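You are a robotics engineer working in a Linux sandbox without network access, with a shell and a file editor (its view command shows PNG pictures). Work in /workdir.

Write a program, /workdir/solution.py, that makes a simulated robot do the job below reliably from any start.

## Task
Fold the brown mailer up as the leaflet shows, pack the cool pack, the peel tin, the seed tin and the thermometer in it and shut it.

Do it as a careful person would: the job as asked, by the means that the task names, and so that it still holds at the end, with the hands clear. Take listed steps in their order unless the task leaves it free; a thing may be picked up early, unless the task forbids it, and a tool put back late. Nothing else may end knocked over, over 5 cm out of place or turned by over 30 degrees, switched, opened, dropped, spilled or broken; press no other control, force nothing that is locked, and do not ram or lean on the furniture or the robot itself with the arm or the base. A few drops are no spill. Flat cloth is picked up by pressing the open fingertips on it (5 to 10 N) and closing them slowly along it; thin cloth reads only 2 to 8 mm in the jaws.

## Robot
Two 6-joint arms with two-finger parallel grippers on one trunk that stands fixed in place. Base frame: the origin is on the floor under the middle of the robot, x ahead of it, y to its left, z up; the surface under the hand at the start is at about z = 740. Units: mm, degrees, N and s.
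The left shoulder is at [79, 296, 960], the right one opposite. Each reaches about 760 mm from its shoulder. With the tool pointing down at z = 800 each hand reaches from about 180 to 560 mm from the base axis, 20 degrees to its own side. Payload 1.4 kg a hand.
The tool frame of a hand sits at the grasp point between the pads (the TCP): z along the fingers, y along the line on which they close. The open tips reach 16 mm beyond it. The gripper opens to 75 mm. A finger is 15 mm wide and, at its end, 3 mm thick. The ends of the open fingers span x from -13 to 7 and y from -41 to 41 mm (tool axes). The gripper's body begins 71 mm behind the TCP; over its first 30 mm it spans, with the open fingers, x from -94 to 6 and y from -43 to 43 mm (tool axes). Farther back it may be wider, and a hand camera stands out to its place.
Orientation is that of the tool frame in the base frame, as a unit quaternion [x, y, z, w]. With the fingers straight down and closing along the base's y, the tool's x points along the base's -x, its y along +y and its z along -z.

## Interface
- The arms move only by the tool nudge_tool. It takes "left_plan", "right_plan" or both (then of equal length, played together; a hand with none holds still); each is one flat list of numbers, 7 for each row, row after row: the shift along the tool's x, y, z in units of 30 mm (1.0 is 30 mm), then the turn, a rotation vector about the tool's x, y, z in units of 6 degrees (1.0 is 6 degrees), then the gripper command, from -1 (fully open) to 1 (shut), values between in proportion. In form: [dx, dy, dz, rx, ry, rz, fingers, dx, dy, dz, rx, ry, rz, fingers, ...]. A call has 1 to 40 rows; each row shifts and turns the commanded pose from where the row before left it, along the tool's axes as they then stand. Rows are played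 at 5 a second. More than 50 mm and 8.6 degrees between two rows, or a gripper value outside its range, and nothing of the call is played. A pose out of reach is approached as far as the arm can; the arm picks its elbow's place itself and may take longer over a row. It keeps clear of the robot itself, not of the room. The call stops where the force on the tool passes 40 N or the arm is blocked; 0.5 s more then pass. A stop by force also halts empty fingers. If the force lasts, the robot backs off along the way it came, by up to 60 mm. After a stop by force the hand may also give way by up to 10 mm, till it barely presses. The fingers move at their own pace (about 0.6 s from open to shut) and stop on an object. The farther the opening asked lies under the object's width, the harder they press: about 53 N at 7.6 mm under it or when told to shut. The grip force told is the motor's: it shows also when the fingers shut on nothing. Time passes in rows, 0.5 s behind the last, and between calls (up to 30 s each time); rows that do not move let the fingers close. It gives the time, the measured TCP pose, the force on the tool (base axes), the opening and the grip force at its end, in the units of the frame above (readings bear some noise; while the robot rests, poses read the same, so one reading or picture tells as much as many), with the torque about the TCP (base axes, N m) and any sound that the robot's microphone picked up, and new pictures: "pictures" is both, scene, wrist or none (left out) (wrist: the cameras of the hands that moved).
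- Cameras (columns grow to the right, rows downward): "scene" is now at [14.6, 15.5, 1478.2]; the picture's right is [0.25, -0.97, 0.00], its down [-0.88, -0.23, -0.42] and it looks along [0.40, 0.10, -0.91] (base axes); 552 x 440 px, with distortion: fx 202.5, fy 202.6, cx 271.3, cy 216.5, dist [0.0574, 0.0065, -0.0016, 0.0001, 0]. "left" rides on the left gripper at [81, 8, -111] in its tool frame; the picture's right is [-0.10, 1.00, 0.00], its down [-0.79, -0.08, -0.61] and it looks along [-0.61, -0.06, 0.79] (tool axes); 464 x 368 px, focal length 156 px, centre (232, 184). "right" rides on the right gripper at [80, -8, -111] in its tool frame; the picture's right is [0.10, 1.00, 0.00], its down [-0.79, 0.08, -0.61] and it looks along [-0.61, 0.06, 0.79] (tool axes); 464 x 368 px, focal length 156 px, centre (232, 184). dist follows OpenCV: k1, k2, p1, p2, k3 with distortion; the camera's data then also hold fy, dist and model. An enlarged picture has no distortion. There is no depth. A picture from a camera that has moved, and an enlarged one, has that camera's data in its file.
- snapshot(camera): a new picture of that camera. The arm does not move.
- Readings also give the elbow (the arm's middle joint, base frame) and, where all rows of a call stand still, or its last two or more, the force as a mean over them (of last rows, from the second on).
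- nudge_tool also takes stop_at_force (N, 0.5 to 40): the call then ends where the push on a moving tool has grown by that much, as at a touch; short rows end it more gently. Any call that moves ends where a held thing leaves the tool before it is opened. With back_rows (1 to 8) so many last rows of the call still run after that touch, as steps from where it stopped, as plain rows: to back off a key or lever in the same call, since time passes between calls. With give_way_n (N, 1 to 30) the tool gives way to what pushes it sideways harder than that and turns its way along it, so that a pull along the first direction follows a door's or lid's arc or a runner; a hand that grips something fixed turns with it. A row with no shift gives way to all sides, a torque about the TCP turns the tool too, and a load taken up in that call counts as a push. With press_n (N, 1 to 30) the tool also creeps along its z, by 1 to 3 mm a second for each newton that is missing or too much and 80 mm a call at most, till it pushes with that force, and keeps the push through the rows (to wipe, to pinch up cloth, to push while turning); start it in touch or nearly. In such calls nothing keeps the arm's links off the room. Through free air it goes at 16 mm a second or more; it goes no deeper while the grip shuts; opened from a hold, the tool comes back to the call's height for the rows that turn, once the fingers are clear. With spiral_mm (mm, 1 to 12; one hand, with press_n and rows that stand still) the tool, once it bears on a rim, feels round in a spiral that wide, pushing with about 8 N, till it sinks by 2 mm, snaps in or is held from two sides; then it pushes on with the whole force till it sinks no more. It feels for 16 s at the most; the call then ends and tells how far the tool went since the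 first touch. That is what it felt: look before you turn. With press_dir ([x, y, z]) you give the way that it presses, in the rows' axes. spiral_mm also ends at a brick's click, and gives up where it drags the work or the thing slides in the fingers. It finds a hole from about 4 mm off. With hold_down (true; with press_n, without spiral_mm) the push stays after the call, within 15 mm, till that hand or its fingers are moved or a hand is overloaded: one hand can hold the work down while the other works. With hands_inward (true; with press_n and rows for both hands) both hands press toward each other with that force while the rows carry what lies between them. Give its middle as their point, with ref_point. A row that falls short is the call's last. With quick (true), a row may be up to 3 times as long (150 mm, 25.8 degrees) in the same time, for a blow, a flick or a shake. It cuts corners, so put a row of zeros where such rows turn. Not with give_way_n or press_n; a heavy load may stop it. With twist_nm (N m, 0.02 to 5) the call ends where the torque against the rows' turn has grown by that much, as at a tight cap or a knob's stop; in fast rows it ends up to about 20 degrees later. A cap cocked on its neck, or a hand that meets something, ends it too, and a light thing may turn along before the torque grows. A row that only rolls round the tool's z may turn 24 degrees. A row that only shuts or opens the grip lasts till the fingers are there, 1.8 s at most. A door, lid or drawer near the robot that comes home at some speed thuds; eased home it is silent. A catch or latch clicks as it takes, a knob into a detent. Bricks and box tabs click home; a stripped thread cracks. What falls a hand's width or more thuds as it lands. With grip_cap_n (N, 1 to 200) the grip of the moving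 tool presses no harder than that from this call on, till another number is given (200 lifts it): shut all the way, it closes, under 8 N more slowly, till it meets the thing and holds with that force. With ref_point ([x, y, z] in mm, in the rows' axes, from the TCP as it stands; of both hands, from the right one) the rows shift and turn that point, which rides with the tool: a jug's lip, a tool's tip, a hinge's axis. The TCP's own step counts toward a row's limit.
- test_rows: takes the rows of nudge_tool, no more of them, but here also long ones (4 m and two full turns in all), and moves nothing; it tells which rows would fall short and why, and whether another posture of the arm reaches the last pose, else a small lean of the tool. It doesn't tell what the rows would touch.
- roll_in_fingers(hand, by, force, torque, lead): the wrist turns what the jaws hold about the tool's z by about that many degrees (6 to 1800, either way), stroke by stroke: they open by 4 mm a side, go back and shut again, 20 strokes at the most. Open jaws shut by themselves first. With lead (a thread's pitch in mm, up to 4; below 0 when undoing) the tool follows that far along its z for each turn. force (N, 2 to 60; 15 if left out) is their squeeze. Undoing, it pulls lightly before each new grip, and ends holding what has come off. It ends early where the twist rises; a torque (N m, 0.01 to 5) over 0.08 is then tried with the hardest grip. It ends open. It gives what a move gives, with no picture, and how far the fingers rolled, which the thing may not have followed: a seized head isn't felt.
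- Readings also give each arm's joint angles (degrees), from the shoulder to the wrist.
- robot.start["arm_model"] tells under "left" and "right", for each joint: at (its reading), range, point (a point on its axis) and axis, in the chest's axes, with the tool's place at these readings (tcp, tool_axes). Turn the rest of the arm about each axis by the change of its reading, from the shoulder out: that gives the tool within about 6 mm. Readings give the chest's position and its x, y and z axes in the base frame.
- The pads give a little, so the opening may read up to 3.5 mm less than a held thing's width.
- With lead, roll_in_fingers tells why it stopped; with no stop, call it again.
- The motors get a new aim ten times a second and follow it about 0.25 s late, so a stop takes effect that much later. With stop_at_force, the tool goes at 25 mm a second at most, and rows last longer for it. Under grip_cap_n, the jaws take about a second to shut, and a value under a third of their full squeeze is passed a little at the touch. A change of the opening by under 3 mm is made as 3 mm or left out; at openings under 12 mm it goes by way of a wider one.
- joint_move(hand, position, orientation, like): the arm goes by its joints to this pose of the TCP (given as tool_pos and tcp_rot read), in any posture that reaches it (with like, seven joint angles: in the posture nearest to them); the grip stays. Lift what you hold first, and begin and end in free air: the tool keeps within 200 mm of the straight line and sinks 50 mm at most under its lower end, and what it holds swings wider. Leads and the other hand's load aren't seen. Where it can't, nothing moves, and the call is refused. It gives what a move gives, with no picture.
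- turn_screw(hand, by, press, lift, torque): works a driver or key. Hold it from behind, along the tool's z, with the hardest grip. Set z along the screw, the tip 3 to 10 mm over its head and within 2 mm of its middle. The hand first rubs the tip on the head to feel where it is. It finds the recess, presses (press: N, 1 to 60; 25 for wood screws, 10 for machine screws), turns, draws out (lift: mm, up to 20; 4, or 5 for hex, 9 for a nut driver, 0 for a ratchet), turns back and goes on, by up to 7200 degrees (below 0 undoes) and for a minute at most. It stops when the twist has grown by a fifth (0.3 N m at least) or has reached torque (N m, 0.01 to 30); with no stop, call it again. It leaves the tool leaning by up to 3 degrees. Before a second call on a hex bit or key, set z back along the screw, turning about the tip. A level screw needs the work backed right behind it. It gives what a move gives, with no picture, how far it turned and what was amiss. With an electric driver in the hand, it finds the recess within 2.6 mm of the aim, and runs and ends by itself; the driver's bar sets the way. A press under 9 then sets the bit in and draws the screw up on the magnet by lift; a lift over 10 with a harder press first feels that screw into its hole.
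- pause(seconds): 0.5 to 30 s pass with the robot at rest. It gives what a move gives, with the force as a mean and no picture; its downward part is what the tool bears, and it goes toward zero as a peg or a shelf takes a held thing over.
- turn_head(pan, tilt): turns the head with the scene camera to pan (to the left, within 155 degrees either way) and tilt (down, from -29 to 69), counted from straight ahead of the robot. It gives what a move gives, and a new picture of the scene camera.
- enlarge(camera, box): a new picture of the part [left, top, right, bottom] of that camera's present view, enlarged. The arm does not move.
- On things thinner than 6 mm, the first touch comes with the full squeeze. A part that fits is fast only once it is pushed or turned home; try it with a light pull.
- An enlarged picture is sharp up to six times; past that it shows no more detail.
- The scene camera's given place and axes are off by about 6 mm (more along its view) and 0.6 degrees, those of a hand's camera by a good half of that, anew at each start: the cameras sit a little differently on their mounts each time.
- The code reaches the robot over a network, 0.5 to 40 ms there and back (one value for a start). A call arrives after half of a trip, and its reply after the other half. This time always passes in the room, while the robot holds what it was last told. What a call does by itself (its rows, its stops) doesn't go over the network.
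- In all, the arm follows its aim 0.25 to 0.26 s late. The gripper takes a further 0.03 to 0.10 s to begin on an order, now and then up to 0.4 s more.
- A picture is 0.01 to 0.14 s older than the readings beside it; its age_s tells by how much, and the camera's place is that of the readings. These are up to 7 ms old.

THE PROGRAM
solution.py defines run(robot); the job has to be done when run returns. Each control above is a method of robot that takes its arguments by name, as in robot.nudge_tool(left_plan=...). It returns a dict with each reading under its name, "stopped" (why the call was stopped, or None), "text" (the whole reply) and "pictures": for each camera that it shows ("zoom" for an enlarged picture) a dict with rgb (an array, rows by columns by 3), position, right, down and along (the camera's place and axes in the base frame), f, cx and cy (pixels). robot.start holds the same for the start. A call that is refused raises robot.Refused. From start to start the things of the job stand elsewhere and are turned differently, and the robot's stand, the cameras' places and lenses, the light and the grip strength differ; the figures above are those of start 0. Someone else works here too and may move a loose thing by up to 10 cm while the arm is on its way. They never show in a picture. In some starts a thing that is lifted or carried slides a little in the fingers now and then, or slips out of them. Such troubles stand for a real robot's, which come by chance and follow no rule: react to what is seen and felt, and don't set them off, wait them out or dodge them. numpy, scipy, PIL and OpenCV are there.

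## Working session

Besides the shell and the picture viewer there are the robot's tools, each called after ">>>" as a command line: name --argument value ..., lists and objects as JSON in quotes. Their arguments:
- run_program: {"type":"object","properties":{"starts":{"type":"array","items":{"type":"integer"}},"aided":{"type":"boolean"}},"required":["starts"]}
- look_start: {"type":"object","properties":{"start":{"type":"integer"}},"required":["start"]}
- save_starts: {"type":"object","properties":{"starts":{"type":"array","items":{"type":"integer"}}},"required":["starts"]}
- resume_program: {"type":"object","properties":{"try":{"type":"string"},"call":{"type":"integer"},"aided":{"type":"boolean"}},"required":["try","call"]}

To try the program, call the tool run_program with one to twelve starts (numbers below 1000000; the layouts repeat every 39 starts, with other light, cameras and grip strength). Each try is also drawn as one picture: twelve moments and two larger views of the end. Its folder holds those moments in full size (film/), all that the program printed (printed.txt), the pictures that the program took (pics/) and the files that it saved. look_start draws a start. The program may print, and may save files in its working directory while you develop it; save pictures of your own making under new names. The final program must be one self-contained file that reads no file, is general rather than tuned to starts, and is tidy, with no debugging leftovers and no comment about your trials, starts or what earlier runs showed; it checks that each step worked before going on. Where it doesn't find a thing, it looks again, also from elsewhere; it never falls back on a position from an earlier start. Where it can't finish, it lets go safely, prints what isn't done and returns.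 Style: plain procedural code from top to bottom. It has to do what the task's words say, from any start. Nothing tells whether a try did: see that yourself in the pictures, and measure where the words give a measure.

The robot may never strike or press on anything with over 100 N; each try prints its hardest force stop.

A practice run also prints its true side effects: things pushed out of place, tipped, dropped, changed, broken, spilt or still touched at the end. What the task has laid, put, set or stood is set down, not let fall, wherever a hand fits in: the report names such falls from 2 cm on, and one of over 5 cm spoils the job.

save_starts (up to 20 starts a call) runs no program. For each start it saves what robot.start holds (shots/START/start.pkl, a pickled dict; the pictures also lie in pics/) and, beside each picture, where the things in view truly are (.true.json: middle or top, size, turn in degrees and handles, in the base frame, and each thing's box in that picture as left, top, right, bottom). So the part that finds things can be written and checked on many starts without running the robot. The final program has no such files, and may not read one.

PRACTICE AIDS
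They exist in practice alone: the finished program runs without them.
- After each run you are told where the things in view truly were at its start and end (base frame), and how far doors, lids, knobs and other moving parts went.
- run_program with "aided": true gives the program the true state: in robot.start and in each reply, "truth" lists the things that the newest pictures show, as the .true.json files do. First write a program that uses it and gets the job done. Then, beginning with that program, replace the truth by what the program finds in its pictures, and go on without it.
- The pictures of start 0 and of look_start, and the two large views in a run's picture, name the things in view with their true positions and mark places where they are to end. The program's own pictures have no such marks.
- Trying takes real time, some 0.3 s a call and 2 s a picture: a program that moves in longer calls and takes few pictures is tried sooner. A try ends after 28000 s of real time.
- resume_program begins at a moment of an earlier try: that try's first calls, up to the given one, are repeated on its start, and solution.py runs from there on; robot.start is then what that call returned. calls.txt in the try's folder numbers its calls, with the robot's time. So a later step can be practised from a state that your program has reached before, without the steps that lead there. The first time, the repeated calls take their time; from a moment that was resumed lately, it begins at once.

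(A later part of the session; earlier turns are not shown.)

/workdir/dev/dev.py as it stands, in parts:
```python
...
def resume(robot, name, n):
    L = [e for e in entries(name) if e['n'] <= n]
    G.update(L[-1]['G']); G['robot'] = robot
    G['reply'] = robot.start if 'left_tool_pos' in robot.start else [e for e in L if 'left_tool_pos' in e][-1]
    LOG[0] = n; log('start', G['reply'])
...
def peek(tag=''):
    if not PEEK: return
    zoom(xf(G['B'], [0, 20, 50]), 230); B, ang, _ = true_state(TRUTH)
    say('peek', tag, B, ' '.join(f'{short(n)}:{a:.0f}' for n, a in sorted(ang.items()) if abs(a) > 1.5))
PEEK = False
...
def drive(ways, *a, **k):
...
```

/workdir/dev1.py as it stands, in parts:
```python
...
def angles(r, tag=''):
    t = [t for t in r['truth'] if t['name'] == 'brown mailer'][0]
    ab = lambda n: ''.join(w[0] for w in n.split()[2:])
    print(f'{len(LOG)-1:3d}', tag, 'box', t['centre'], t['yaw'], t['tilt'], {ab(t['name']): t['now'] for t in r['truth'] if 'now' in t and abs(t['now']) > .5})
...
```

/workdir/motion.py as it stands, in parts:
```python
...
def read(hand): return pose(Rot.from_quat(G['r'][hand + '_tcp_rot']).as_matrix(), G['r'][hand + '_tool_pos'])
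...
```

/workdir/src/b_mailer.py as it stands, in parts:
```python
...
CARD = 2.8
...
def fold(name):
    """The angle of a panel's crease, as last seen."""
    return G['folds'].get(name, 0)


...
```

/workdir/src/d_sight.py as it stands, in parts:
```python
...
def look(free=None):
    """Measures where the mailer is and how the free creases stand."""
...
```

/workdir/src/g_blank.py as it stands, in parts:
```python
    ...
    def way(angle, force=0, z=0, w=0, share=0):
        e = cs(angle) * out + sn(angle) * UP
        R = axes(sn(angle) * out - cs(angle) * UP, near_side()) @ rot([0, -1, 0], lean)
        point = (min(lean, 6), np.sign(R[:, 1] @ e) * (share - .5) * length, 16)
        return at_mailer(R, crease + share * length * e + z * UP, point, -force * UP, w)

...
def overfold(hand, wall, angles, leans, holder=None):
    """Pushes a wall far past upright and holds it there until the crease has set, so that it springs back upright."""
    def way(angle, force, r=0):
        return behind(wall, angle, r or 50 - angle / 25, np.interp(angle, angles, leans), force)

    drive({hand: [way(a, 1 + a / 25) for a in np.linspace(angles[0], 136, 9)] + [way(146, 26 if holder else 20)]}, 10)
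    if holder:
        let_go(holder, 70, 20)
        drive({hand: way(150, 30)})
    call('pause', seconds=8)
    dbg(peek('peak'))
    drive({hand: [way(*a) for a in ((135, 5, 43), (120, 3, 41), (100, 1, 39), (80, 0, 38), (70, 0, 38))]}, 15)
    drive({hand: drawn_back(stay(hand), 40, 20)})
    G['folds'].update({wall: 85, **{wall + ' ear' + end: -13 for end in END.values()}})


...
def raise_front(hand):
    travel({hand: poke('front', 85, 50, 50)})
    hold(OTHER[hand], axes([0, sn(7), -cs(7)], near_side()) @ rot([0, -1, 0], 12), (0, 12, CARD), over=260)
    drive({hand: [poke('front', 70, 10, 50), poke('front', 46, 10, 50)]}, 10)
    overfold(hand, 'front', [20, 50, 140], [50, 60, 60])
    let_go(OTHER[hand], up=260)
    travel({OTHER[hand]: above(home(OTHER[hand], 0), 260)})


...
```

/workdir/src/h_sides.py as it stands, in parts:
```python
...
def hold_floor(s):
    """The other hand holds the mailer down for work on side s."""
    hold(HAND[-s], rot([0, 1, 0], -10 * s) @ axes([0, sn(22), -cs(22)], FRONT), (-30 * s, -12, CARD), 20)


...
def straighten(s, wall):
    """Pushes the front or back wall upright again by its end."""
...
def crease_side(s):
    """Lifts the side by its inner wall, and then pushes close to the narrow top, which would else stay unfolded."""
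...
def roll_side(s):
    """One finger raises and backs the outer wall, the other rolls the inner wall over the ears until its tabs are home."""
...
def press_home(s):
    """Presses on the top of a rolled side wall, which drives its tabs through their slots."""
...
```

```bash
cd /workdir; cat src/i_lid.py src/z_run.py; cat dev/dev.py; cat lg.sh build.py
```

```text
# ---------------------------------------------------------------- the lid

def lid_frames(lid, tuck=0):
    return frames({'back': 89, 'lid': lid, 'tuck': tuck})


def at_wing(s, lid, angle, w, r=40, off=0):
    """The side's hand astride the lid's edge, one fingertip behind the wing when that is folded by the angle."""
    R, depth = axes([-s * sn(62) * cs(5), -cs(62), -sn(62) * sn(5)], FRONT), 3.5 + off
    p = [s * (82.2 + r * cs(angle) + depth * sn(angle)), 178, 1.4 + r * sn(angle) - depth * cs(angle)]
    return moved(goal(R, p, (0, (w / 2 + 1.5) * np.sign(R[2, 1]), 16), w=w), G['B'] @ lid_frames(lid)['lid'])


def at_tuck(s, lid, tuck, w, off=0, force=0):
    """The side's hand astride the tuck flap, pushing down along the lid."""
    lean, F = 58 if s < 0 else 38, lid_frames(lid, tuck)
    g = drawn_back(goal(axes([-s * sn(lean), -cs(lean), 0], FRONT), [18 * s, 240, 1.4], w=w), off)
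    return dict(moved(g, G['B'] @ F['tuck']), F=-force * (G['B'] @ F['lid'])[:3, 1])


def at_front(s, z, w):
    return at_mailer(aim(42, 90 + 90 * s), [58 * s, -57, z], w=w)


def take_lid(s):
    """The hand of side s takes the front wall, and the other hand the tuck flap."""
    hand, holder, lid, tuck = HAND[s], HAND[-s], fold('lid'), fold('tuck')
    travel({holder: [above(stay(holder, w=70), 260), at_tuck(-s, lid, tuck, 70, 85)], hand: at_front(s, 95, 40)})
    drive({holder: at_tuck(-s, lid, tuck, 70), hand: at_front(s, 42, 40)}, 20)
    drive({holder: at_tuck(-s, lid, tuck, 0), hand: at_front(s, 42, 0)}, settle=3)
    dbg(sh('top', holder))
    if width(holder) < 1:
        raise Stopped('the tuck flap is not in the fingers')


def leave_lid(s, tuck):
    hand, holder = HAND[s], HAND[-s]
    drive({holder: at_tuck(-s, 5, tuck, 0)}, 15)
    drive({holder: at_tuck(-s, 5, tuck, 70), hand: stay(hand, w=40)}, settle=2)
    drive({holder: at_tuck(-s, 5, tuck, 70, 70), hand: drawn_back(stay(hand), 70, 10)})
    G['folds'].update(lid=0, tuck=tuck)


def fold_wing(s):
    """While the other hand keeps the lid upright, squeezes the wing flat on it so that it springs back square."""
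    hand, holder, tuck = HAND[s], HAND[-s], fold('tuck')
    take_lid(s)
    drive({holder: [at_tuck(-s, a, tuck, 0, 0, f) for a, f in zip(np.linspace(fold('lid'), 13, 4), (0, 4, 10, 18))]}, 15)
    drive({hand: at_front(s, 42, 40)}, settle=1)
    drive({hand: drawn_back(at_front(s, 42, 40), 80, 10)})
    G['folds']['lid'] = 10
    look({'lid': (2, 18)})
    lid = fold('lid')
    travel({hand: [moved(at_wing(s, lid, 0, 50, 130, -60), shift(20 * UP)), at_wing(s, lid, 0, 50, 85, 14)]})
    drive({hand: [at_wing(s, lid, 0, 50, 40, 12)] + [at_wing(s, lid, a, 50 + a / 7) for a in (0, 20, 40, 60, 80, 100, 115)]}, 12)
    drive({hand: [at_wing(s, lid, a, 40 * sn(a) + 3.5) for a in (120, 135, 150, 160)]}, 8, settle=2)
    call('pause', seconds=7)
    dbg(peek('wing'))
    drive({hand: [at_wing(s, lid, a, 40 * sn(a) + 8) for a in (140, 120, 100)]
           + [at_wing(s, lid, 80, 55), at_wing(s, lid, 80, 55, off=50)]}, 15)
    G['folds']['wing' + END[s]] = 92
    leave_lid(s, tuck)


def fold_tuck():
    """Sets the tuck flap's crease."""
    take_lid(-1)
    first = (fold('lid') + 4, fold('tuck') + 10)
    drive({'right': [at_tuck(1, *a, 0) for a in (first, (8, 40), (0, 62), (-10, 83), (-20, 100))]}, 12, 5, settle=2)
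    dbg(peek('tuck'))
    drive({'right': [at_tuck(1, *a, 0) for a in ((-10, 80), (5, 60), (22, 50))]}, 12, 5)
    leave_lid(-1, 50)


def lid_from_side():
    """Measures the lid and the tuck flap with the left hand's camera; from above they hide in the mailer's outline."""
    travel({'left': at_mailer(axes([sn(40), 0, -cs(40)], FRONT), [-140, 65, 165])}, settle=1)
    p = hand_view('left')
    G['folds'] = fit_mailer(p, evidence(p), G['B'], G['folds'], {'lid': (-20, 92), 'tuck': (0, 110)})[1]
    dbg(report('side', ['lid', 'tuck']))
    go_home('left')
    return fold('lid')


def tucking(lid, tuck, force=0, off=0, slack=0):
    """The right hand astride the lid's front crease: the near fingertip on the tuck flap, the far one on the lid."""
    F, lean = lid_frames(lid, tuck), lid - 27 + max(116 - tuck, 0) / 3
    R = axes([0, sn(lean), -cs(lean)], [1, 0, 0]) @ rot([0, -1, 0], 38)
    near, side = xf(F['tuck'], [0, 224 + np.interp(tuck, [50, 85], [39, 35]), -off]), np.sign(R[1, 1])
    w = min(xf(inv(F['lid']), near)[2] / -(side * R[:, 1] @ F['lid'][:3, 2]) + slack, 66)
    return at_mailer(R, near, (6, -side * w / 2, 16), -force * F['lid'][:3, 1], w)


def on_lid(lid, force=0, off=0):
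    """The left hand's fingertips on the lid."""
    F, R = lid_frames(lid)['lid'], axes([sn(35), 0, -cs(35)], FRONT)
    return at_mailer(R, xf(F, [-50, 186, -off]), lowest(R), force * F[:3, 2])


def hold_side_wall():
    hold('left', axes([sn(40), 0, -cs(40)], FRONT), (-90, -8, 60), 25, 60)


def open_lid():
    """Pushes a half shut lid upright again, with a fingertip between the wing and the tuck flap."""
    def way(lid, u, depth):
        return at_mailer(from_side(1, 68, 0), xf(lid_frames(lid)['lid'], [u, 227, depth]))

    lid = fold('lid')
    hold_side_wall()
    travel({'right': [above(stay('right', w=0), 170), way(lid, 130, 30)]})
    drive({'right': [way(lid, 64, 30)] + [way(a, 64, 14) for a in np.linspace(lid, -17, 6)]}, 15)
    dbg(sh('open', 'right'), peek('open'))
    drive({'right': [way(-5, 64, 14), way(8, 64, 30), way(8, 150, 30)]}, 20)
    let_go('left', 60, 40)
    G['folds']['lid'] = 5


def tuck_in():
    """Pinches the tuck flap in and brings it down behind the front wall; the left hand takes the lid over."""
    lid, tuck = fold('lid'), fold('tuck')
    hold_side_wall()
    travel({'right': [above(stay('right'), 260), drawn_back(tucking(lid, tuck, 0, 12, 35), 50)]})
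    drive({'right': [tucking(lid, tuck, 0, off, 35) for off in (12, 0)]}, 15)
    drive({'right': [tucking(max(a, lid), *more) for a, *more in
                     ((14, 58, 2, 0, 30), (19, 74, 4, 0, 22), (21, 90, 6, 0, 14), (22, 105, 7, 0, 8), (23, 118, 8, 0, 4), (25, 125, 5, 0, -4))]}, 8, 4, 1)
    dbg(sh('pinch', 'right'), peek('pinch'))
    if gap(where('right'), stay('right')['T'])[0] > 11 or not .5 < G['reply']['right_finger_force'] < 20:
        raise Stopped('the tuck flap has not folded')
    let_go('left', 70, 10)
    dbg(sh('alone', 'right'), peek('alone'))
    drive({'right': [tucking(a, 125, 1 + (a < 40), 0, -4) for a in (35, 50, 60, 68)]}, 8, 4)
    dbg(sh('68', 'right'), peek('68'))
    travel({'left': drawn_back(on_lid(68), 40)})
    drive({'left': [on_lid(68, 0, 10), on_lid(72, 5)]}, 8, settle=1)
    drive({'right': [tucking(70, 104, 0, 2, 22), drawn_back(tucking(70, 104, 0, 6, 22), 70)]}, 8, 4)
    dbg(sh('free', 'left'), peek('free'))


def press_lid(lid):
    drive({'left': [on_lid(a, force) for a, force in ((lid, 5), (90, 6), (90, 13))]}, 6)
    go_home('right')
    call('pause', seconds=4)
    dbg(sh('90', 'left'), peek('90'))
    drive({'left': [on_lid(90, 0, off) for off in (5, 70)]}, 15)
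    G['folds'].update(lid=90, tuck=90)


def shut_lid():
    """Does what the lid needs next, by how it stands."""
    lid = fold('lid')
    if lid > 64:
        travel({'left': [above(stay('left', w=0), 170), drawn_back(on_lid(lid), 40)]})
        press_lid(lid)
    elif lid > 24:
        open_lid()
    elif fold('tuck') < 38:
        fold_tuck()
    else:
        tuck_in()
        press_lid(80)
# ---------------------------------------------------------------- the job

def until(what, done, act, free=None, tries=4):
    """Does a step and looks at what came of it, until it is done."""
    dbg(mark(what))
    for tried in range(tries + 1):
        try:
            if tried:
                look(free)
            if done():
                return
            if tried < tries:
                dbg(tried and say('AGAIN', what))
                act()
                go_home()
        except Stopped as why:
            dbg(say('FAILED', what, why))
            if not withdraw():
                raise Unfinished(f'{what}: {why}') from None
    raise Unfinished(what)


def begin():
    """Finds the table and the blank, and calibrates on it."""
    go_home(out=480)
    head = call('turn_head', pan=0, tilt=60)['pictures']['scene']
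    G['head'] = dict(head, pose=camera(head), size=np.array(head['rgb'].shape[1::-1]))
    p = overview()
    survey_table(p)
    search_mailer(p, 180)
    look()
    until('finding out where the hands are', lambda: G['rounds'], lambda: calibrate(FIRST_VIEWS))


def lay_out():
    """Moves the things out of the way and slides the blank crosswise before the robot."""
    s = 1 if abs(wrapped(place_of(G['B'])[2])) < 90 else -1
    target = flat(max(350, G['edge'] + 75), -60 * s, 90 - 90 * s)
    swept = np.concatenate([xf(on_the_way(G['B'], target, t), card_points({}, 27))[:, :2] for t in np.linspace(0, 1, 9)])
    go_home(out=480)
    p = overview()
    for name in THINGS:
        G['things'][name] = np.r_[fit_thing(p, name, (460, 0), (290, 620))[0], 0]
    for name in THINGS:
        find(name)

    def aside(name):
        place = G['things'][name]
        return abs(place[1]) > 345 and norm(swept - place[:2], axis=1).min() > 40 + THINGS[name][0] / 2

    for name in sorted(THINGS, key=lambda name: -abs(G['things'][name][1])):
        until(f'moving the {name} aside', lambda: find(name) or aside(name), lambda: park(name, swept), tries=5)
    until('sliding the blank into place', lambda: lies_at(target, 20, 7), lambda: slide(target), tries=8)
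    until('finding out where the hands are', lambda: len(G['rounds']) > 1, lambda: calibrate(SECOND_VIEWS))


def long_walls():
    lid_hand = 'left' if near_side()[0] < 0 else 'right'
    until('lifting the front wall', lambda: fold('front') > 13, lambda: pinch_up(OTHER[lid_hand], 'front', 35, 58), {'front': (0, 45)}, 6)
    until('lifting the tuck flap', lambda: fold('tuck') > 15, lambda: pinch_up(lid_hand, 'tuck', 0, 52.5), {'tuck': (0, 60)}, 6)
    until('folding the back wall up', lambda: fold('back') > 77, lambda: raise_back(lid_hand),
          {'back': (0, 100), 'lid': (-45, 45), 'tuck': (0, 60)})
    until('folding the front wall up', lambda: fold('front') > 77, lambda: raise_front(OTHER[lid_hand]),
          {'front': (10, 100), 'back': (65, 100), 'lid': (-45, 20)})
    target = flat(max(390, G['edge'] + 75), 0, -90)
    until('turning the mailer to face the robot', lambda: lies_at(target, 18, 6), lambda: draw_round(lid_hand, target),
          {'front': (65, 100), 'back': (65, 100), 'lid': (-45, 20), 'tuck': (0, 60)})


def ears(s):
    names = {wall: wall + ' ear' + END[s] for wall in ('back', 'front')}

    def act():
        hold_floor(s)
        for wall, name in names.items():
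            if fold(name) < 72:
                fold_ear(s, wall)
        go_home(HAND[s])
        let_go(HAND[-s])

    until(f'folding the{END[s]} ears in', lambda: min(map(fold, names.values())) >= 72, act,
          {'front': (60, 100), 'back': (60, 100), 'lid': (-45, 20), **dict.fromkeys(names.values(), (-15, 110))})


def side(s):
    outer, top, inner = (name + END[s] for name in ('outer', 'top', 'inner'))
    until(f'lifting the{END[s]} inner wall', lambda: fold(inner) > 12, lambda: pinch_up(HAND[s], inner, 10, 55.4, 32, 20), {inner: (0, 45)}, 6)

    def act():
        hold_floor(s)
        for wall in 'back', 'front':
            if fold(wall) < 84:
                straighten(s, wall)
        if fold(outer) < 35:
            crease_side(s)
        roll_side(s)
        press_home(s)
        go_home(HAND[s])
        let_go(HAND[-s])

    until(f'folding the{END[s]} side wall', lambda: fold(outer) > 82 and fold(top) + fold(inner) > 165, act,
          {'front': (70, 100), 'back': (70, 100), 'lid': (-45, 20), outer: (0, 92), top: (0, 95), inner: (0, 105)})


def packing():
    for name, u, base in (('cool pack', -32, None), ('peel tin', 32, None), ('seed tin', 0, 'peel tin'), ('thermometer', 0, 'cool pack')):
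        def packed():
            find(name)
            P = xf(inv(G['B']), placed(outline(name, 0, 0), G['things'][name][None, :3])[0])
            return abs(P[:, 0]).max() < 76 and -48 < P[:, 1].min() and P[:, 1].max() < 60

        until(f'packing the {name}', packed, lambda: pack(name, u, base), tries=6)
        G['packed'].append(name)


def closing():
    for s in END:
        wing = 'wing' + END[s]
        until(f'folding the{END[s]} wing', lambda: fold(wing) > 82, lambda: fold_wing(s), {'lid': (-45, 40), 'tuck': (0, 60), wing: (0, 120)})
    until('folding the tuck flap', lambda: fold('tuck') > 38, fold_tuck, {'lid': (-30, 40), 'tuck': (0, 80)})
    until('shutting the lid', lambda: lid_from_side() > 85, shut_lid, {'lid': (-10, 91), 'tuck': (0, 100)}, 9)


STEPS = {'finding the mailer': begin, 'laying it out': lay_out, 'the front and back walls': long_walls,
         'the right ears': lambda: ears(1), 'the left ears': lambda: ears(-1),
         'the right side wall': lambda: side(1), 'the left side wall': lambda: side(-1),
         'packing': packing, 'shutting the mailer': closing}


def run(robot):
    G.update(robot=robot, reply=robot.start, eye=np.eye(4), B=flat(400, 0, 0), folds={}, things={}, packed=[],
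             rounds=[], ends=[], dips={})
    dbg(log('start', robot.start))
    for hand in SIDE:
        G[hand] = dict(goal=goal(np.eye(3), UP, w=75), errors=np.zeros(21), trailing=np.zeros(6))
        take_stock(hand)
    for i, step in enumerate(STEPS.values()):
        try:
            step()
        except (Stopped, Unfinished) as why:
            withdraw()
            print(f'Gave up at {why}. Not done:', ', '.join(list(STEPS)[i:]))
            return
    print('The mailer is folded, packed and shut.')
import pickle, glob, time, sys
np.set_printoptions(precision=1, suppress=True, linewidth=170)
LOG = [0]
def dbg(*a): pass
def say(*a):
    if DRY or PEEK or a[0] in ('FAILED', 'STOPPED', 'AGAIN'): print(LOG[0] - 1, *a)
    if not DRY: print(LOG[0] - 1, *a, file=open('say.txt', 'a'))
def strip(b):
    if isinstance(b, dict): return {x: strip(y) for x, y in b.items() if x not in ('rgb', 'robot', 'arm_model') and not callable(y)}
    return b
def log(kind, r, **k):
    d = strip(r); d.update(k, kind=kind, n=LOG[0], G=strip({a: b for a, b in G.items() if a != 'reply'}))
    if not DRY:
        for c, p in r.get('pictures', {}).items(): cv2.imwrite(f'L{LOG[0]:03d}_{c}.png', p['rgb'][..., ::-1])
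        pickle.dump(d, open('log.pkl', 'ab'))
    LOG[0] += 1
    if r.get('truth'): TRUTH[:] = r['truth']
    if r.get('stopped'): say('STOPPED', r['stopped'][:80])
    if r.get('heard'): say('heard', r['heard'])
DRY = False; TRUTH = []
def mark(tag):
    LOG[0] -= 1; log('mark', dict(G['reply'], pictures={}, stopped=None, heard=None, truth=None), tag=tag); say('MARK', tag, 't=%.0f' % G['reply']['time'])
def entries(name):
    f = open(glob.glob(f'/workdir/runs/{name}/log.pkl')[0], 'rb'); out = []
    while True:
        try: out.append(pickle.load(f))
        except EOFError: return out
def picture(name, e):
    c, p = next(iter(e['pictures'].items())); p = dict(p)
    p['rgb'] = cv2.imread(glob.glob(f"/workdir/runs/{name}/L{e['n']:03d}_{c}.png")[0])[..., ::-1].copy(); return p
def resume(robot, name, n):
    L = [e for e in entries(name) if e['n'] <= n]
    G.update(L[-1]['G']); G['robot'] = robot
    G['reply'] = robot.start if 'left_tool_pos' in robot.start else [e for e in L if 'left_tool_pos' in e][-1]
    LOG[0] = n; log('start', G['reply'])
def true_state(truth):
    ang = {}; B = None
    for t in truth or []:
        if t['name'] == 'brown mailer': B = np.array([*t['centre'][:2], t['yaw'], t['tilt']])
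        if 'now' in t and t['name'].startswith('brown'):
            w = t['name'].split()[2:]; s = ' ' + w[0] if w[0] in ('left', 'right') else ''; w = ' '.join(w[bool(s):])
            ang[{'front wall': 'front', 'back wall': 'back', 'tuck flap': 'tuck', 'outer wall': 'outer', 'inner wall': 'inner', 'wall top': 'top', 'lid wing': 'wing'}.get(w, w) + s] = t['now']
    return B, ang, {t['name']: t for t in truth or [] if 'centre' in t}
def short(k): return ''.join(w[0] for w in k.split()[:-1]) + k.split()[-1][0].upper() if ' ' in k else k
def report(tag, names=None):
    B, ang, _ = true_state(TRUTH); b = place_of(G['B'])
    off = '' if B is None else 'err %s tilt %d' % (np.array([*(b - B[:3])[:2], wrapped(b[2] - B[2])]), B[3])
    say(tag, b.round(), off, ' '.join(f"{short(k)}:{G['folds'].get(k, 0):.0f}" + (f'/{ang[k]:.0f}' if k in ang else '') for k in PANELS
                                      if (names is None or k in names) and abs(G['folds'].get(k, 0)) + abs(ang.get(k, 0)) > 3 or abs(G['folds'].get(k, 0) - ang.get(k, G['folds'].get(k, 0))) > 8))
def report_item(name):
    t = true_state(TRUTH)[2].get(name); p = G['things'].get(name)
    say(name, p if p is None else p.round(), *([] if t is None else ['true', t['centre'], t['yaw'], t['tilt']]))
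def sh(tag, hand):
    g = stay(hand); Bi = inv(G['B']); p = xf(Bi @ where(hand), g['point'])
    say(tag, hand[0], p, 'miss', p - xf(Bi @ g['T'], g['point']), 'F', Bi[:3, :3] @ G['reply'][hand + '_contact_force'], 'w', width(hand), 'ff', G['reply'][hand + '_finger_force'])
def peek(tag=''):
    if not PEEK: return
    zoom(xf(G['B'], [0, 20, 50]), 230); B, ang, _ = true_state(TRUTH)
    say('peek', tag, B, ' '.join(f'{short(n)}:{a:.0f}' for n, a in sorted(ang.items()) if abs(a) > 1.5))
PEEK = False
SPLIT = [False]
_drive = drive
def drive(ways, *a, **k):
    if not SPLIT[0] or k.get('by_joints'): return _drive(ways, *a, **k)
    ways = {h: w if isinstance(w, list) else [w] for h, w in ways.items()}
    SPLIT[0] = False
    try:
        for i in range(max(map(len, ways.values()))):
            _drive({h: w[min(i, len(w) - 1)] for h, w in ways.items()}, *a, **k)
            zoom(xf(G['B'], [0, 60, 40]), 260); B, ang, _ = true_state(TRUTH); h = list(ways)[0]; g = stay(h); Bi = inv(G['B']); p = xf(Bi @ where(h), g['point'])
            say(h[0], p.round(), 'miss', (p - xf(Bi @ g['T'], g['point'])).round(), 'F', (Bi[:3, :3] @ G['reply'][h + '_contact_force']).round(), 'w %.0f ff %.0f' % (width(h), G['reply'][h + '_finger_force']),
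                B, ' '.join(f'{short(n)}:{a:.0f}' for n, a in sorted(ang.items()) if n in WATCH), 'd %.0f off %.0f' % tuple(xf(inv(lid_frames(ang.get('lid', 0), ang.get('tuck', 0))['tuck']), p)[1:] - [224, 0]))
    finally: SPLIT[0] = True
WATCH = ['back', 'lid', 'tuck']
# condensed log: lg.sh run from to
f=runs/$1/say.txt; [ -f $f ] || f=runs/$1/printed.txt
grep -v " near \| holds \| in hand \| down \| grip \| score \| true \[" $f | awk -v a=${2:-0} -v b=${3:-9999} '$1>=a && $1<=b' | cut -c1-190 | sed 's/ err \[[^]]*\] tilt 0//; s/  */ /g; s/array(//g; s/, 2.8\])//g; s/stopped in row//; s/; the commanded.*//; s/the held thing left the tool/left/' | cut -c1-140
import sys, glob, re
src = '\n\n'.join(open(f).read().strip('\n') + '\n' for f in sorted(glob.glob('/workdir/src/*.py')))
if sys.argv[1:] == ['final']:
    src = ''.join(l for l in src.splitlines(True) if not l.lstrip().startswith('dbg('))
    assert 'dbg' not in src
else:
    src += '\n' + open('/workdir/dev/dev.py').read() + ''.join('\n' + open(f).read() for f in sys.argv[1:])
open('/workdir/solution.py', 'w').write(src)
compile(src, 'solution.py', 'exec')
```

```bash
cd /workdir; cat tmp/r2.py; cat nlib.py; ls runs | tail -30
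```

```text
def run(robot):
    resume(robot, '091_start1', 178); look()
    global overfold
    def overfold(hand, wall, angles, leans, holder=None):
        def way(angle, force, r=0):
            return behind(wall, angle, r or 50 - angle / 25, np.interp(angle, angles, leans), force)
        drive({hand: [way(a, 1 + a / 25) for a in np.linspace(angles[0], 136, 9)]}, 10)
        for a, f in (138, 9), (140, 12), (142, 14), (144, 17), (146, 20), (146, 24):
            try: drive({hand: way(a, f)}, 10)
            finally:
                zoom(xf(G['B'], [0, 0, 40]), 160); r = G['reply']; t = true_state(TRUTH)
                print(a, f, r['left_tool_pos'], r['left_contact_force'], r['left_ft_torque'], r['right_tool_pos'], r['right_contact_force'], t[0], t[1].get('front'), t[1].get('front ear left'), t[1].get('outer left'))
    try: raise_front('right')
    except Stopped as e: pass
import glob
for f in sorted(glob.glob('/workdir/src/*.py')) + ['/workdir/dev/dev.py']: exec(compile(open(f).read(), f, 'exec'))
exec(open('/workdir/top.py').read().split("if __name__")[0])
DRY = True
class Replay:
    """Serves the logged replies in order."""
    def __init__(s, name):
        s.name = name; s.E = {e['n']: e for e in entries(name) if e['kind'] != 'mark'}; s.start = s.get(min(s.E)); s.n = min(s.E)
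    def get(s, n):
        e = {k: v for k, v in s.E[n].items() if k not in ('G', 'kind', 'n', 'args')}
        if len(e.get('pictures', {})) == 1: e['pictures'] = {next(iter(e['pictures'])): picture(s.name, s.E[n])}
        return e
    def __getattr__(s, a):
        def f(**k):
            s.n += 1
            while s.E[s.n]['kind'] != a: s.n += 1
            return s.get(s.n)
        return f
def at(name, n, E=None):
    """G as it was at a call, and that call's picture."""
    E = E or entries(name); L = [e for e in E if e['n'] <= n and e['kind'] != 'mark']
    G.update(L[-1]['G']); G['reply'] = [e for e in L if 'left_tool_pos' in e][-1]; TRUTH[:] = L[-1].get('truth') or []; LOG[0] = n + 1
    if not L[-1].get('pictures'): return
    p = picture(name, L[-1]); c = L[-1]['args']['camera']
    return dict(p, pose=camera(p) @ G['eye'] if c == 'scene' else where(c) @ mount(c, G[c]['errors']))
def draw(p, B, folds, im=None, col=(0, 255, 0)):
    im = p['rgb'][..., ::-1].copy() if im is None else im
    for T, loop in zip(frames(folds).values(), LOOPS): cv2.polylines(im, [np.int32(project(p, xf(B @ T, loop)) * 16)], True, col, 1, cv2.LINE_AA, 4)
    return im
def montage(ims, cols, scale=1, out='/workdir/tmp/m.png'):
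    h, w = max(i.shape[0] for i in ims), max(i.shape[1] for i in ims); ims = [cv2.copyMakeBorder(i, 0, h - i.shape[0], 0, w - i.shape[1], 0) for i in ims]
    ims += [ims[0] * 0] * (-len(ims) % cols)
    cv2.imwrite(out, cv2.resize(np.vstack([np.hstack(ims[i:i + cols]) for i in range(0, len(ims), cols)]), None, fx=scale, fy=scale, interpolation=cv2.INTER_AREA))
079_start0
079_start14
079_start22
079_start5
080_start0
081_start0
082_start0
083_start22
084_start22
085_start22
086_start22
087_start22
088_start22
089_start22
090_start22
091_start1
091_start10
091_start11
091_start12
091_start13
091_start2
091_start3
091_start4
091_start6
091_start7
091_start8
091_start9
092_start1
093_start1
094_start1
```

```bash
cd /workdir; sh lg.sh 091_start13 225 420; nproc; free -g
```

```text
234 look [394. 1. -90.] front:77 back:78 lid:-28 feL:84/86 beL:82/83
234 MARK lifting the right inner wall t=480
237 pinch -3.7 r [191.4 -15.2 -1.2] miss [ 5.7 -5.2 -2.6] F [ 2.7 -1.7 18.4] w 55.0 ff 9.4
241 tilted 32 51.5
243 STOPPED  5 (right hand): left
250 look [394. 2. -90.] iR:20/18
250 MARK folding the right side wall t=510
264 top r [ 78.8 -15.1 50.9] miss [ 3.7 -1.1 -3.5] F [ 0.2 -1.8 6.7] w 25.4 ff 0.8
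269 240 r [ 77.1 -13.5 29.1] miss [ 1.9 0.5 -1.2] F [-3.4 4.2 0.2] w 19.1 ff 1.1
270 STOPPED  4 (right hand): left
271 shut r [ 85.8 -13.9 31. ] miss [ 0.8 0.1 -2. ] F [-0.4 2.4 -9.2] w 9.0 ff 4.4
272 seat r [ 86.4 -15. 21.1] miss [ 1.4 -1. -2.9] F [ 1.6 -0.8 10.7] w 9.4 ff 5.4
278 press r [ 71.7 -16.1 57.3] miss [-16.5 -2.1 -1.3] F [-3.6 -3.7 22. ] w 0.0 ff 45.6
285 look [394. 1. -90.] front:88 back:85 lid:-26 oR:53/51 tR:22/40 iR:80/63
285 AGAIN folding the right side wall
292 240 r [ 77.1 -14.2 28.9] miss [ 1.9 -0.2 -1.4] F [-0.9 0.3 -3.4] w 19.1 ff 1.4
293 shut r [ 85.8 -13.7 33.3] miss [0.8 0.3 0.3] F [-1.5 4. 0.2] w 10.9 ff 0.0
294 seat r [ 86.7 -17.1 18.2] miss [ 1.7 -3.1 -5.8] F [ 0.7 -1.6 3.3] w 10.1 ff 0.2
298 press r [ 85.4 -16.3 59.9] miss [-2.8 -2.3 -2.1] F [-0.1 -3.6 24.6] w 0.0 ff 45.1
303 look [395. 1. -90.] front:86 back:84 lid:-29 oR:54/51 tR:14/40 iR:89/66
303 AGAIN folding the right side wall
310 240 r [ 77.5 -14.7 29.9] miss [ 2.3 -0.7 -0.4] F [-1.3 3.5 -1.4] w 18.3 ff 0.0
311 shut r [ 85.9 -15.1 33.2] miss [ 0.9 -1.1 0.2] F [-2. 3. -4.5] w 9.0 ff 6.4
312 seat r [ 87. -15.1 22.6] miss [ 2. -1.1 -1.4] F [-0.5 -0.8 12. ] w 9.4 ff 7.8
316 press r [ 80.4 -16.5 59.9] miss [-7.8 -2.5 -2.1] F [-2.8 -1.7 21.6] w 0.0 ff 39.9
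321 look [395. 1. -90.] front:86 back:84 lid:-28 oR:54/52 tR:12/38 iR:90/68
321 AGAIN folding the right side wall
328 240 r [ 77.7 -14.8 29.6] miss [ 2.5 -0.8 -0.7] F [-4.2 3.6 0.6] w 19.1 ff 0.7
329 shut r [ 85.3 -15.1 32.9] miss [ 0.3 -1.1 -0.1] F [-4.5 4.5 -2.9] w 12.9 ff 0.8
330 seat r [ 86.2 -15.6 21.8] miss [ 1.2 -1.6 -2.2] F [ 1.7 -0.8 13.3] w 9.4 ff 7.1
334 press r [ 81.6 -16.3 60.5] miss [-6.6 -2.3 -1.5] F [-1.1 -2.6 21.6] w 0.0 ff 45.0
339 look [396. 0. -90.] front:85 back:84 lid:-28 oR:49/52 tR:65/38 iR:43/69
2
               total        used        free      shared  buff/cache   available
Mem:               3           0           3           0           0           3
Swap:              0           0           0
```

```bash
cd /workdir; python3 - <<'E'
import re
f='src/g_blank.py'; s=open(f).read()
old="""    drive({hand: [way(a, 1 + a / 25) for a in np.linspace(angles[0], 136, 9)] + [way(146, 26 if holder else 20)]}, 10)
"""
new="""    drive({hand: [way(a, 1 + a / 25) for a in np.linspace(angles[0], 136, 9)]}, 10)
    drive({hand: [way(*a) for a in np.linspace((136, 6.5), (146, 26 if holder else 20), 18)]})  # slowly: here the ears meet the floor
"""
assert old in s; s=s.replace(old,new)
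old="""(0, 12, CARD), over=260)"""
new="""(0, 12, CARD), 20, 260)"""
assert old in s; s=s.replace(old,new)
open(f,'w').write(s)
E
cat > tmp/r3.py <<'E'
def run(robot):
    global PEEK
    resume(robot, '091_start13', 250); look(); PEEK = True
    s = 1
    hold_floor(s)
    for wall in 'back', 'front':
        if fold(wall) < 84: straighten(s, wall)
    peek('straight')
    crease_side(s)
    roll_side(s)
    press_home(s)
E
python3 build.py tmp/r3.py; grep -n "" runs/091_start13/calls.txt | sed -n 245,256p | cut -c1-150
```

```text
245:245 506.3 s nudge_tool
246:246 507.2 s nudge_tool
247:247 509.0 s nudge_tool
248:248 509.7 s joint_move
249:249 510.5 s joint_move
250:250 510.5 s enlarge
251:251 514.3 s nudge_tool
252:252 515.9 s nudge_tool
253:253 517.2 s nudge_tool
254:254 519.7 s nudge_tool
255:255 522.5 s nudge_tool
256:256 524.0 s nudge_tool
```

>>> resume_program --try "091_start13" --call 250 --aided true

```text
start 13: the program ran to its end; ended at 568 s after 39 calls; force stops 1, the hardest at 40 N; side effects: post box is still touched; picture: runs/095_start13/film.png
truly, at the start (base frame, mm): brown mailer middle [472.0, -59.0, 741.0], turned -77.0 degrees; cool pack middle [552.0, 259.0, 749.0], turned -160.0 degrees; brown mailer inside top [476.0, -58.0, 743.0], turned -77.0 degrees; peel tin middle [692.0, 362.0, 749.0], turned -152.0 degrees; seed tin middle [466.0, -368.0, 749.0], turned 3.0 degrees; thermometer middle [380.0, -319.0, 748.0], turned 174.0 degrees; brown mailer right front ear middle [415.0, -189.0, 741.0], turned to -0.0 degrees (shut 90.0, open 0.0); brown mailer front wall middle [389.0, -77.0, 741.0], turned to 0.0 degrees (shut 90.0, open 0.0); brown mailer right outer wall middle [499.0, -178.0, 741.0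], turned to -0.0 degrees (shut 90.0, open 0.0); brown mailer right wall top middle [506.0, -210.0, 741.0], turned to 0.0 degrees (shut 90.0, open 0.0); brown mailer right inner wall middle [513.0, -241.0, 741.0], turned to 0.0 degrees (shut 90.0, open 0.0); brown mailer left front ear middle [365.0, 35.0, 741.0], turned to -0.0 degrees (shut 90.0, open 0.0); brown mailer right back ear middle [579.0, -152.0, 741.0], turned to 0.0 degrees (shut 90.0, open 0.0); brown mailer back wall middle [556.0, -40.0, 741.0], turned to -0.0 degrees (shut 90.0, open 0.0); brown mailer left outer wall middle [445.0, 61.0, 741.0], turned to -0.0 degrees (shut 90.0, open 0.0); brown mailer left wall top middle [438.0, 92.0, 741.0], turned to 0.0 degrees (shut 90.0, open 0.0)
truly, at the end (base frame, mm): brown mailer middle [388.0, 7.0, 741.0], turned -89.0 degrees; cool pack middle [418.0, 410.0, 749.0], turned 177.0 degrees; brown mailer inside top [392.0, 7.0, 743.0], turned -89.0 degrees; peel tin middle [692.0, 362.0, 749.0], turned -152.0 degrees; seed tin middle [466.0, -368.0, 749.0], turned 3.0 degrees; thermometer middle [367.0, -411.0, 748.0], turned -179.0 degrees; brown mailer front wall middle [329.0, 6.0, 770.0], turned to 84.7 degrees (shut 90.0, open 0.0); brown mailer left front ear middle [351.0, 98.0, 771.0], turned to 85.7 degrees (shut 90.0, open 0.0); brown mailer right inner wall middle [390.0, -96.0, 805.0], turned to 62.3 degrees (shut 90.0, open 0.0); brown mailer left back ear middle [421.0, 101.0, 772.0], turned to 83.1 degrees (shut 90.0, open 0.0); brown mailer back wall middle [447.0, 9.0, 771.0], turned to 84.0 degrees (shut 90.0, open 0.0); brown mailer right wall top middle [390.0, -122.0, 790.0], turned to 42.0 degrees (shut 90.0, open 0.0); brown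 mailer left outer wall middle [385.0, 130.0, 742.0], turned to 0.1 degrees (shut 90.0, open 0.0); brown mailer right front ear middle [355.0, -86.0, 771.0], turned to 84.4 degrees (shut 90.0, open 0.0); brown mailer right outer wall middle [390.0, -104.0, 764.0], turned to 51.1 degrees (shut 90.0, open 0.0); brown mailer right back ear middle [425.0, -85.0, 772.0], turned to 81.9 degrees (shut 90.0, open 0.0)
truly, parts that move: brown mailer right front ear turns from 90 (shut) to 0 (open) degrees: -0 at the start, -27.9 to 146.2 on the way, 84.4 at the end; brown mailer front wall turns from 90 (shut) to 0 (open) degrees: 0 at the start, 0 to 146.5 on the way, 84.7 at the end; brown mailer right outer wall turns from 90 (shut) to 0 (open) degrees: -0 at the start, -0.2 to 90.5 on the way, 51.1 at the end; brown mailer right wall top turns from 90 (shut) to 0 (open) degrees: 0 at the start, -0.3 to 79.2 on the way, 42 at the end; brown mailer right inner wall turns from 90 (shut) to 0 (open) degrees: 0 at the start, 0 to 111.5 on the way, 62.3 at the end; brown mailer left front ear turns from 90 (shut) to 0 (open) degrees: -0 at the start, -27.9 to 148.3 on the way, 85.7 at the end; brown mailer right back ear turns from 90 (shut) to 0 (open) degrees: 0 at the start, -29.4 to 139.6 on the way, 81.9 at the end; brown mailer back wall turns from 90 (shut) to 0 (open) degrees: -0 at the start, -0.1 to 148.6 on the way, 84 at the end
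261 peek straight [387.   8. -89.   0.] back:84 beL:83 front:87 feL:86 feR:84 iR:18
265 peek rest [387.   8. -89.   0.] back:82 beL:83 beR:82 front:86 feL:86 feR:84 iR:18 oR:31
267 peek up [387.   8. -89.   0.] back:81 beL:83 beR:89 front:85 feL:86 feR:89 iR:18 oR:89 tR:2
268 top r [ 79.3 -14.7  51.1] miss [ 4.3 -0.7 -3.2] F [ 1.3 -2.5  6.9] w 25.4 ff 1.5
269 peek top [388.   8. -89.   0.] back:82 beL:83 beR:90 front:85 feL:86 feR:89 iR:57 oR:89 tR:79
271 peek rest [388.   8. -89.   0.] back:82 beL:83 beR:82 front:85 feL:86 feR:84 iR:27 oR:48 tR:39
274 peek up [388.   8. -89.   0.] back:81 beL:83 beR:90 front:84 feL:86 feR:90 iR:27 oR:90 tR:39
276 peek 222 [388.   8. -89.   0.] back:82 beL:83 beR:93 front:84 feL:86 feR:90 iR:67 oR:90 tR:77
277 240 r [ 76.8 -13.1  28.7] miss [ 1.6  0.9 -1.6] F [ 1.1 -0.9 -5.2] w 18.3 ff 2.4
278 peek 240 [388.   8. -89.   0.] back:83 beL:83 beR:91 front:84 feL:86 feR:89 iR:88 oR:90 tR:78
279 STOPPED stopped in row 4 (right hand): the held thing left the tool; the commanded pose 
280 shut r [ 85.6 -13.8  30.9] miss [ 0.6  0.2 -2.1] F [-4.4  5.7 -9.7] w 9.4 ff 5.0
281 peek shut [388.   7. -89.   0.] back:83 beL:83 beR:90 front:84 feL:86 feR:90 iR:112 oR:90 tR:68
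282 seat r [ 86.8 -14.4  21.6] miss [ 1.8 -0.4 -2.4] F [-0.4 -0.4 10. ] w 9.4 ff 6.2
283 peek seat [388.   7. -89.   0.] back:83 beL:83 beR:90 front:84 feL:86 feR:90 iR:106 oR:90 tR:74
287 press r [ 79.8 -15.9  60.3] miss [-8.4 -1.9 -1.7] F [-1.3 -3.  20.9] w 0.0 ff 44.8
288 peek press [388.   7. -89.   0.] back:84 beL:83 beR:105 front:84 feL:86 feR:100 iR:77 oR:59 tR:42
```

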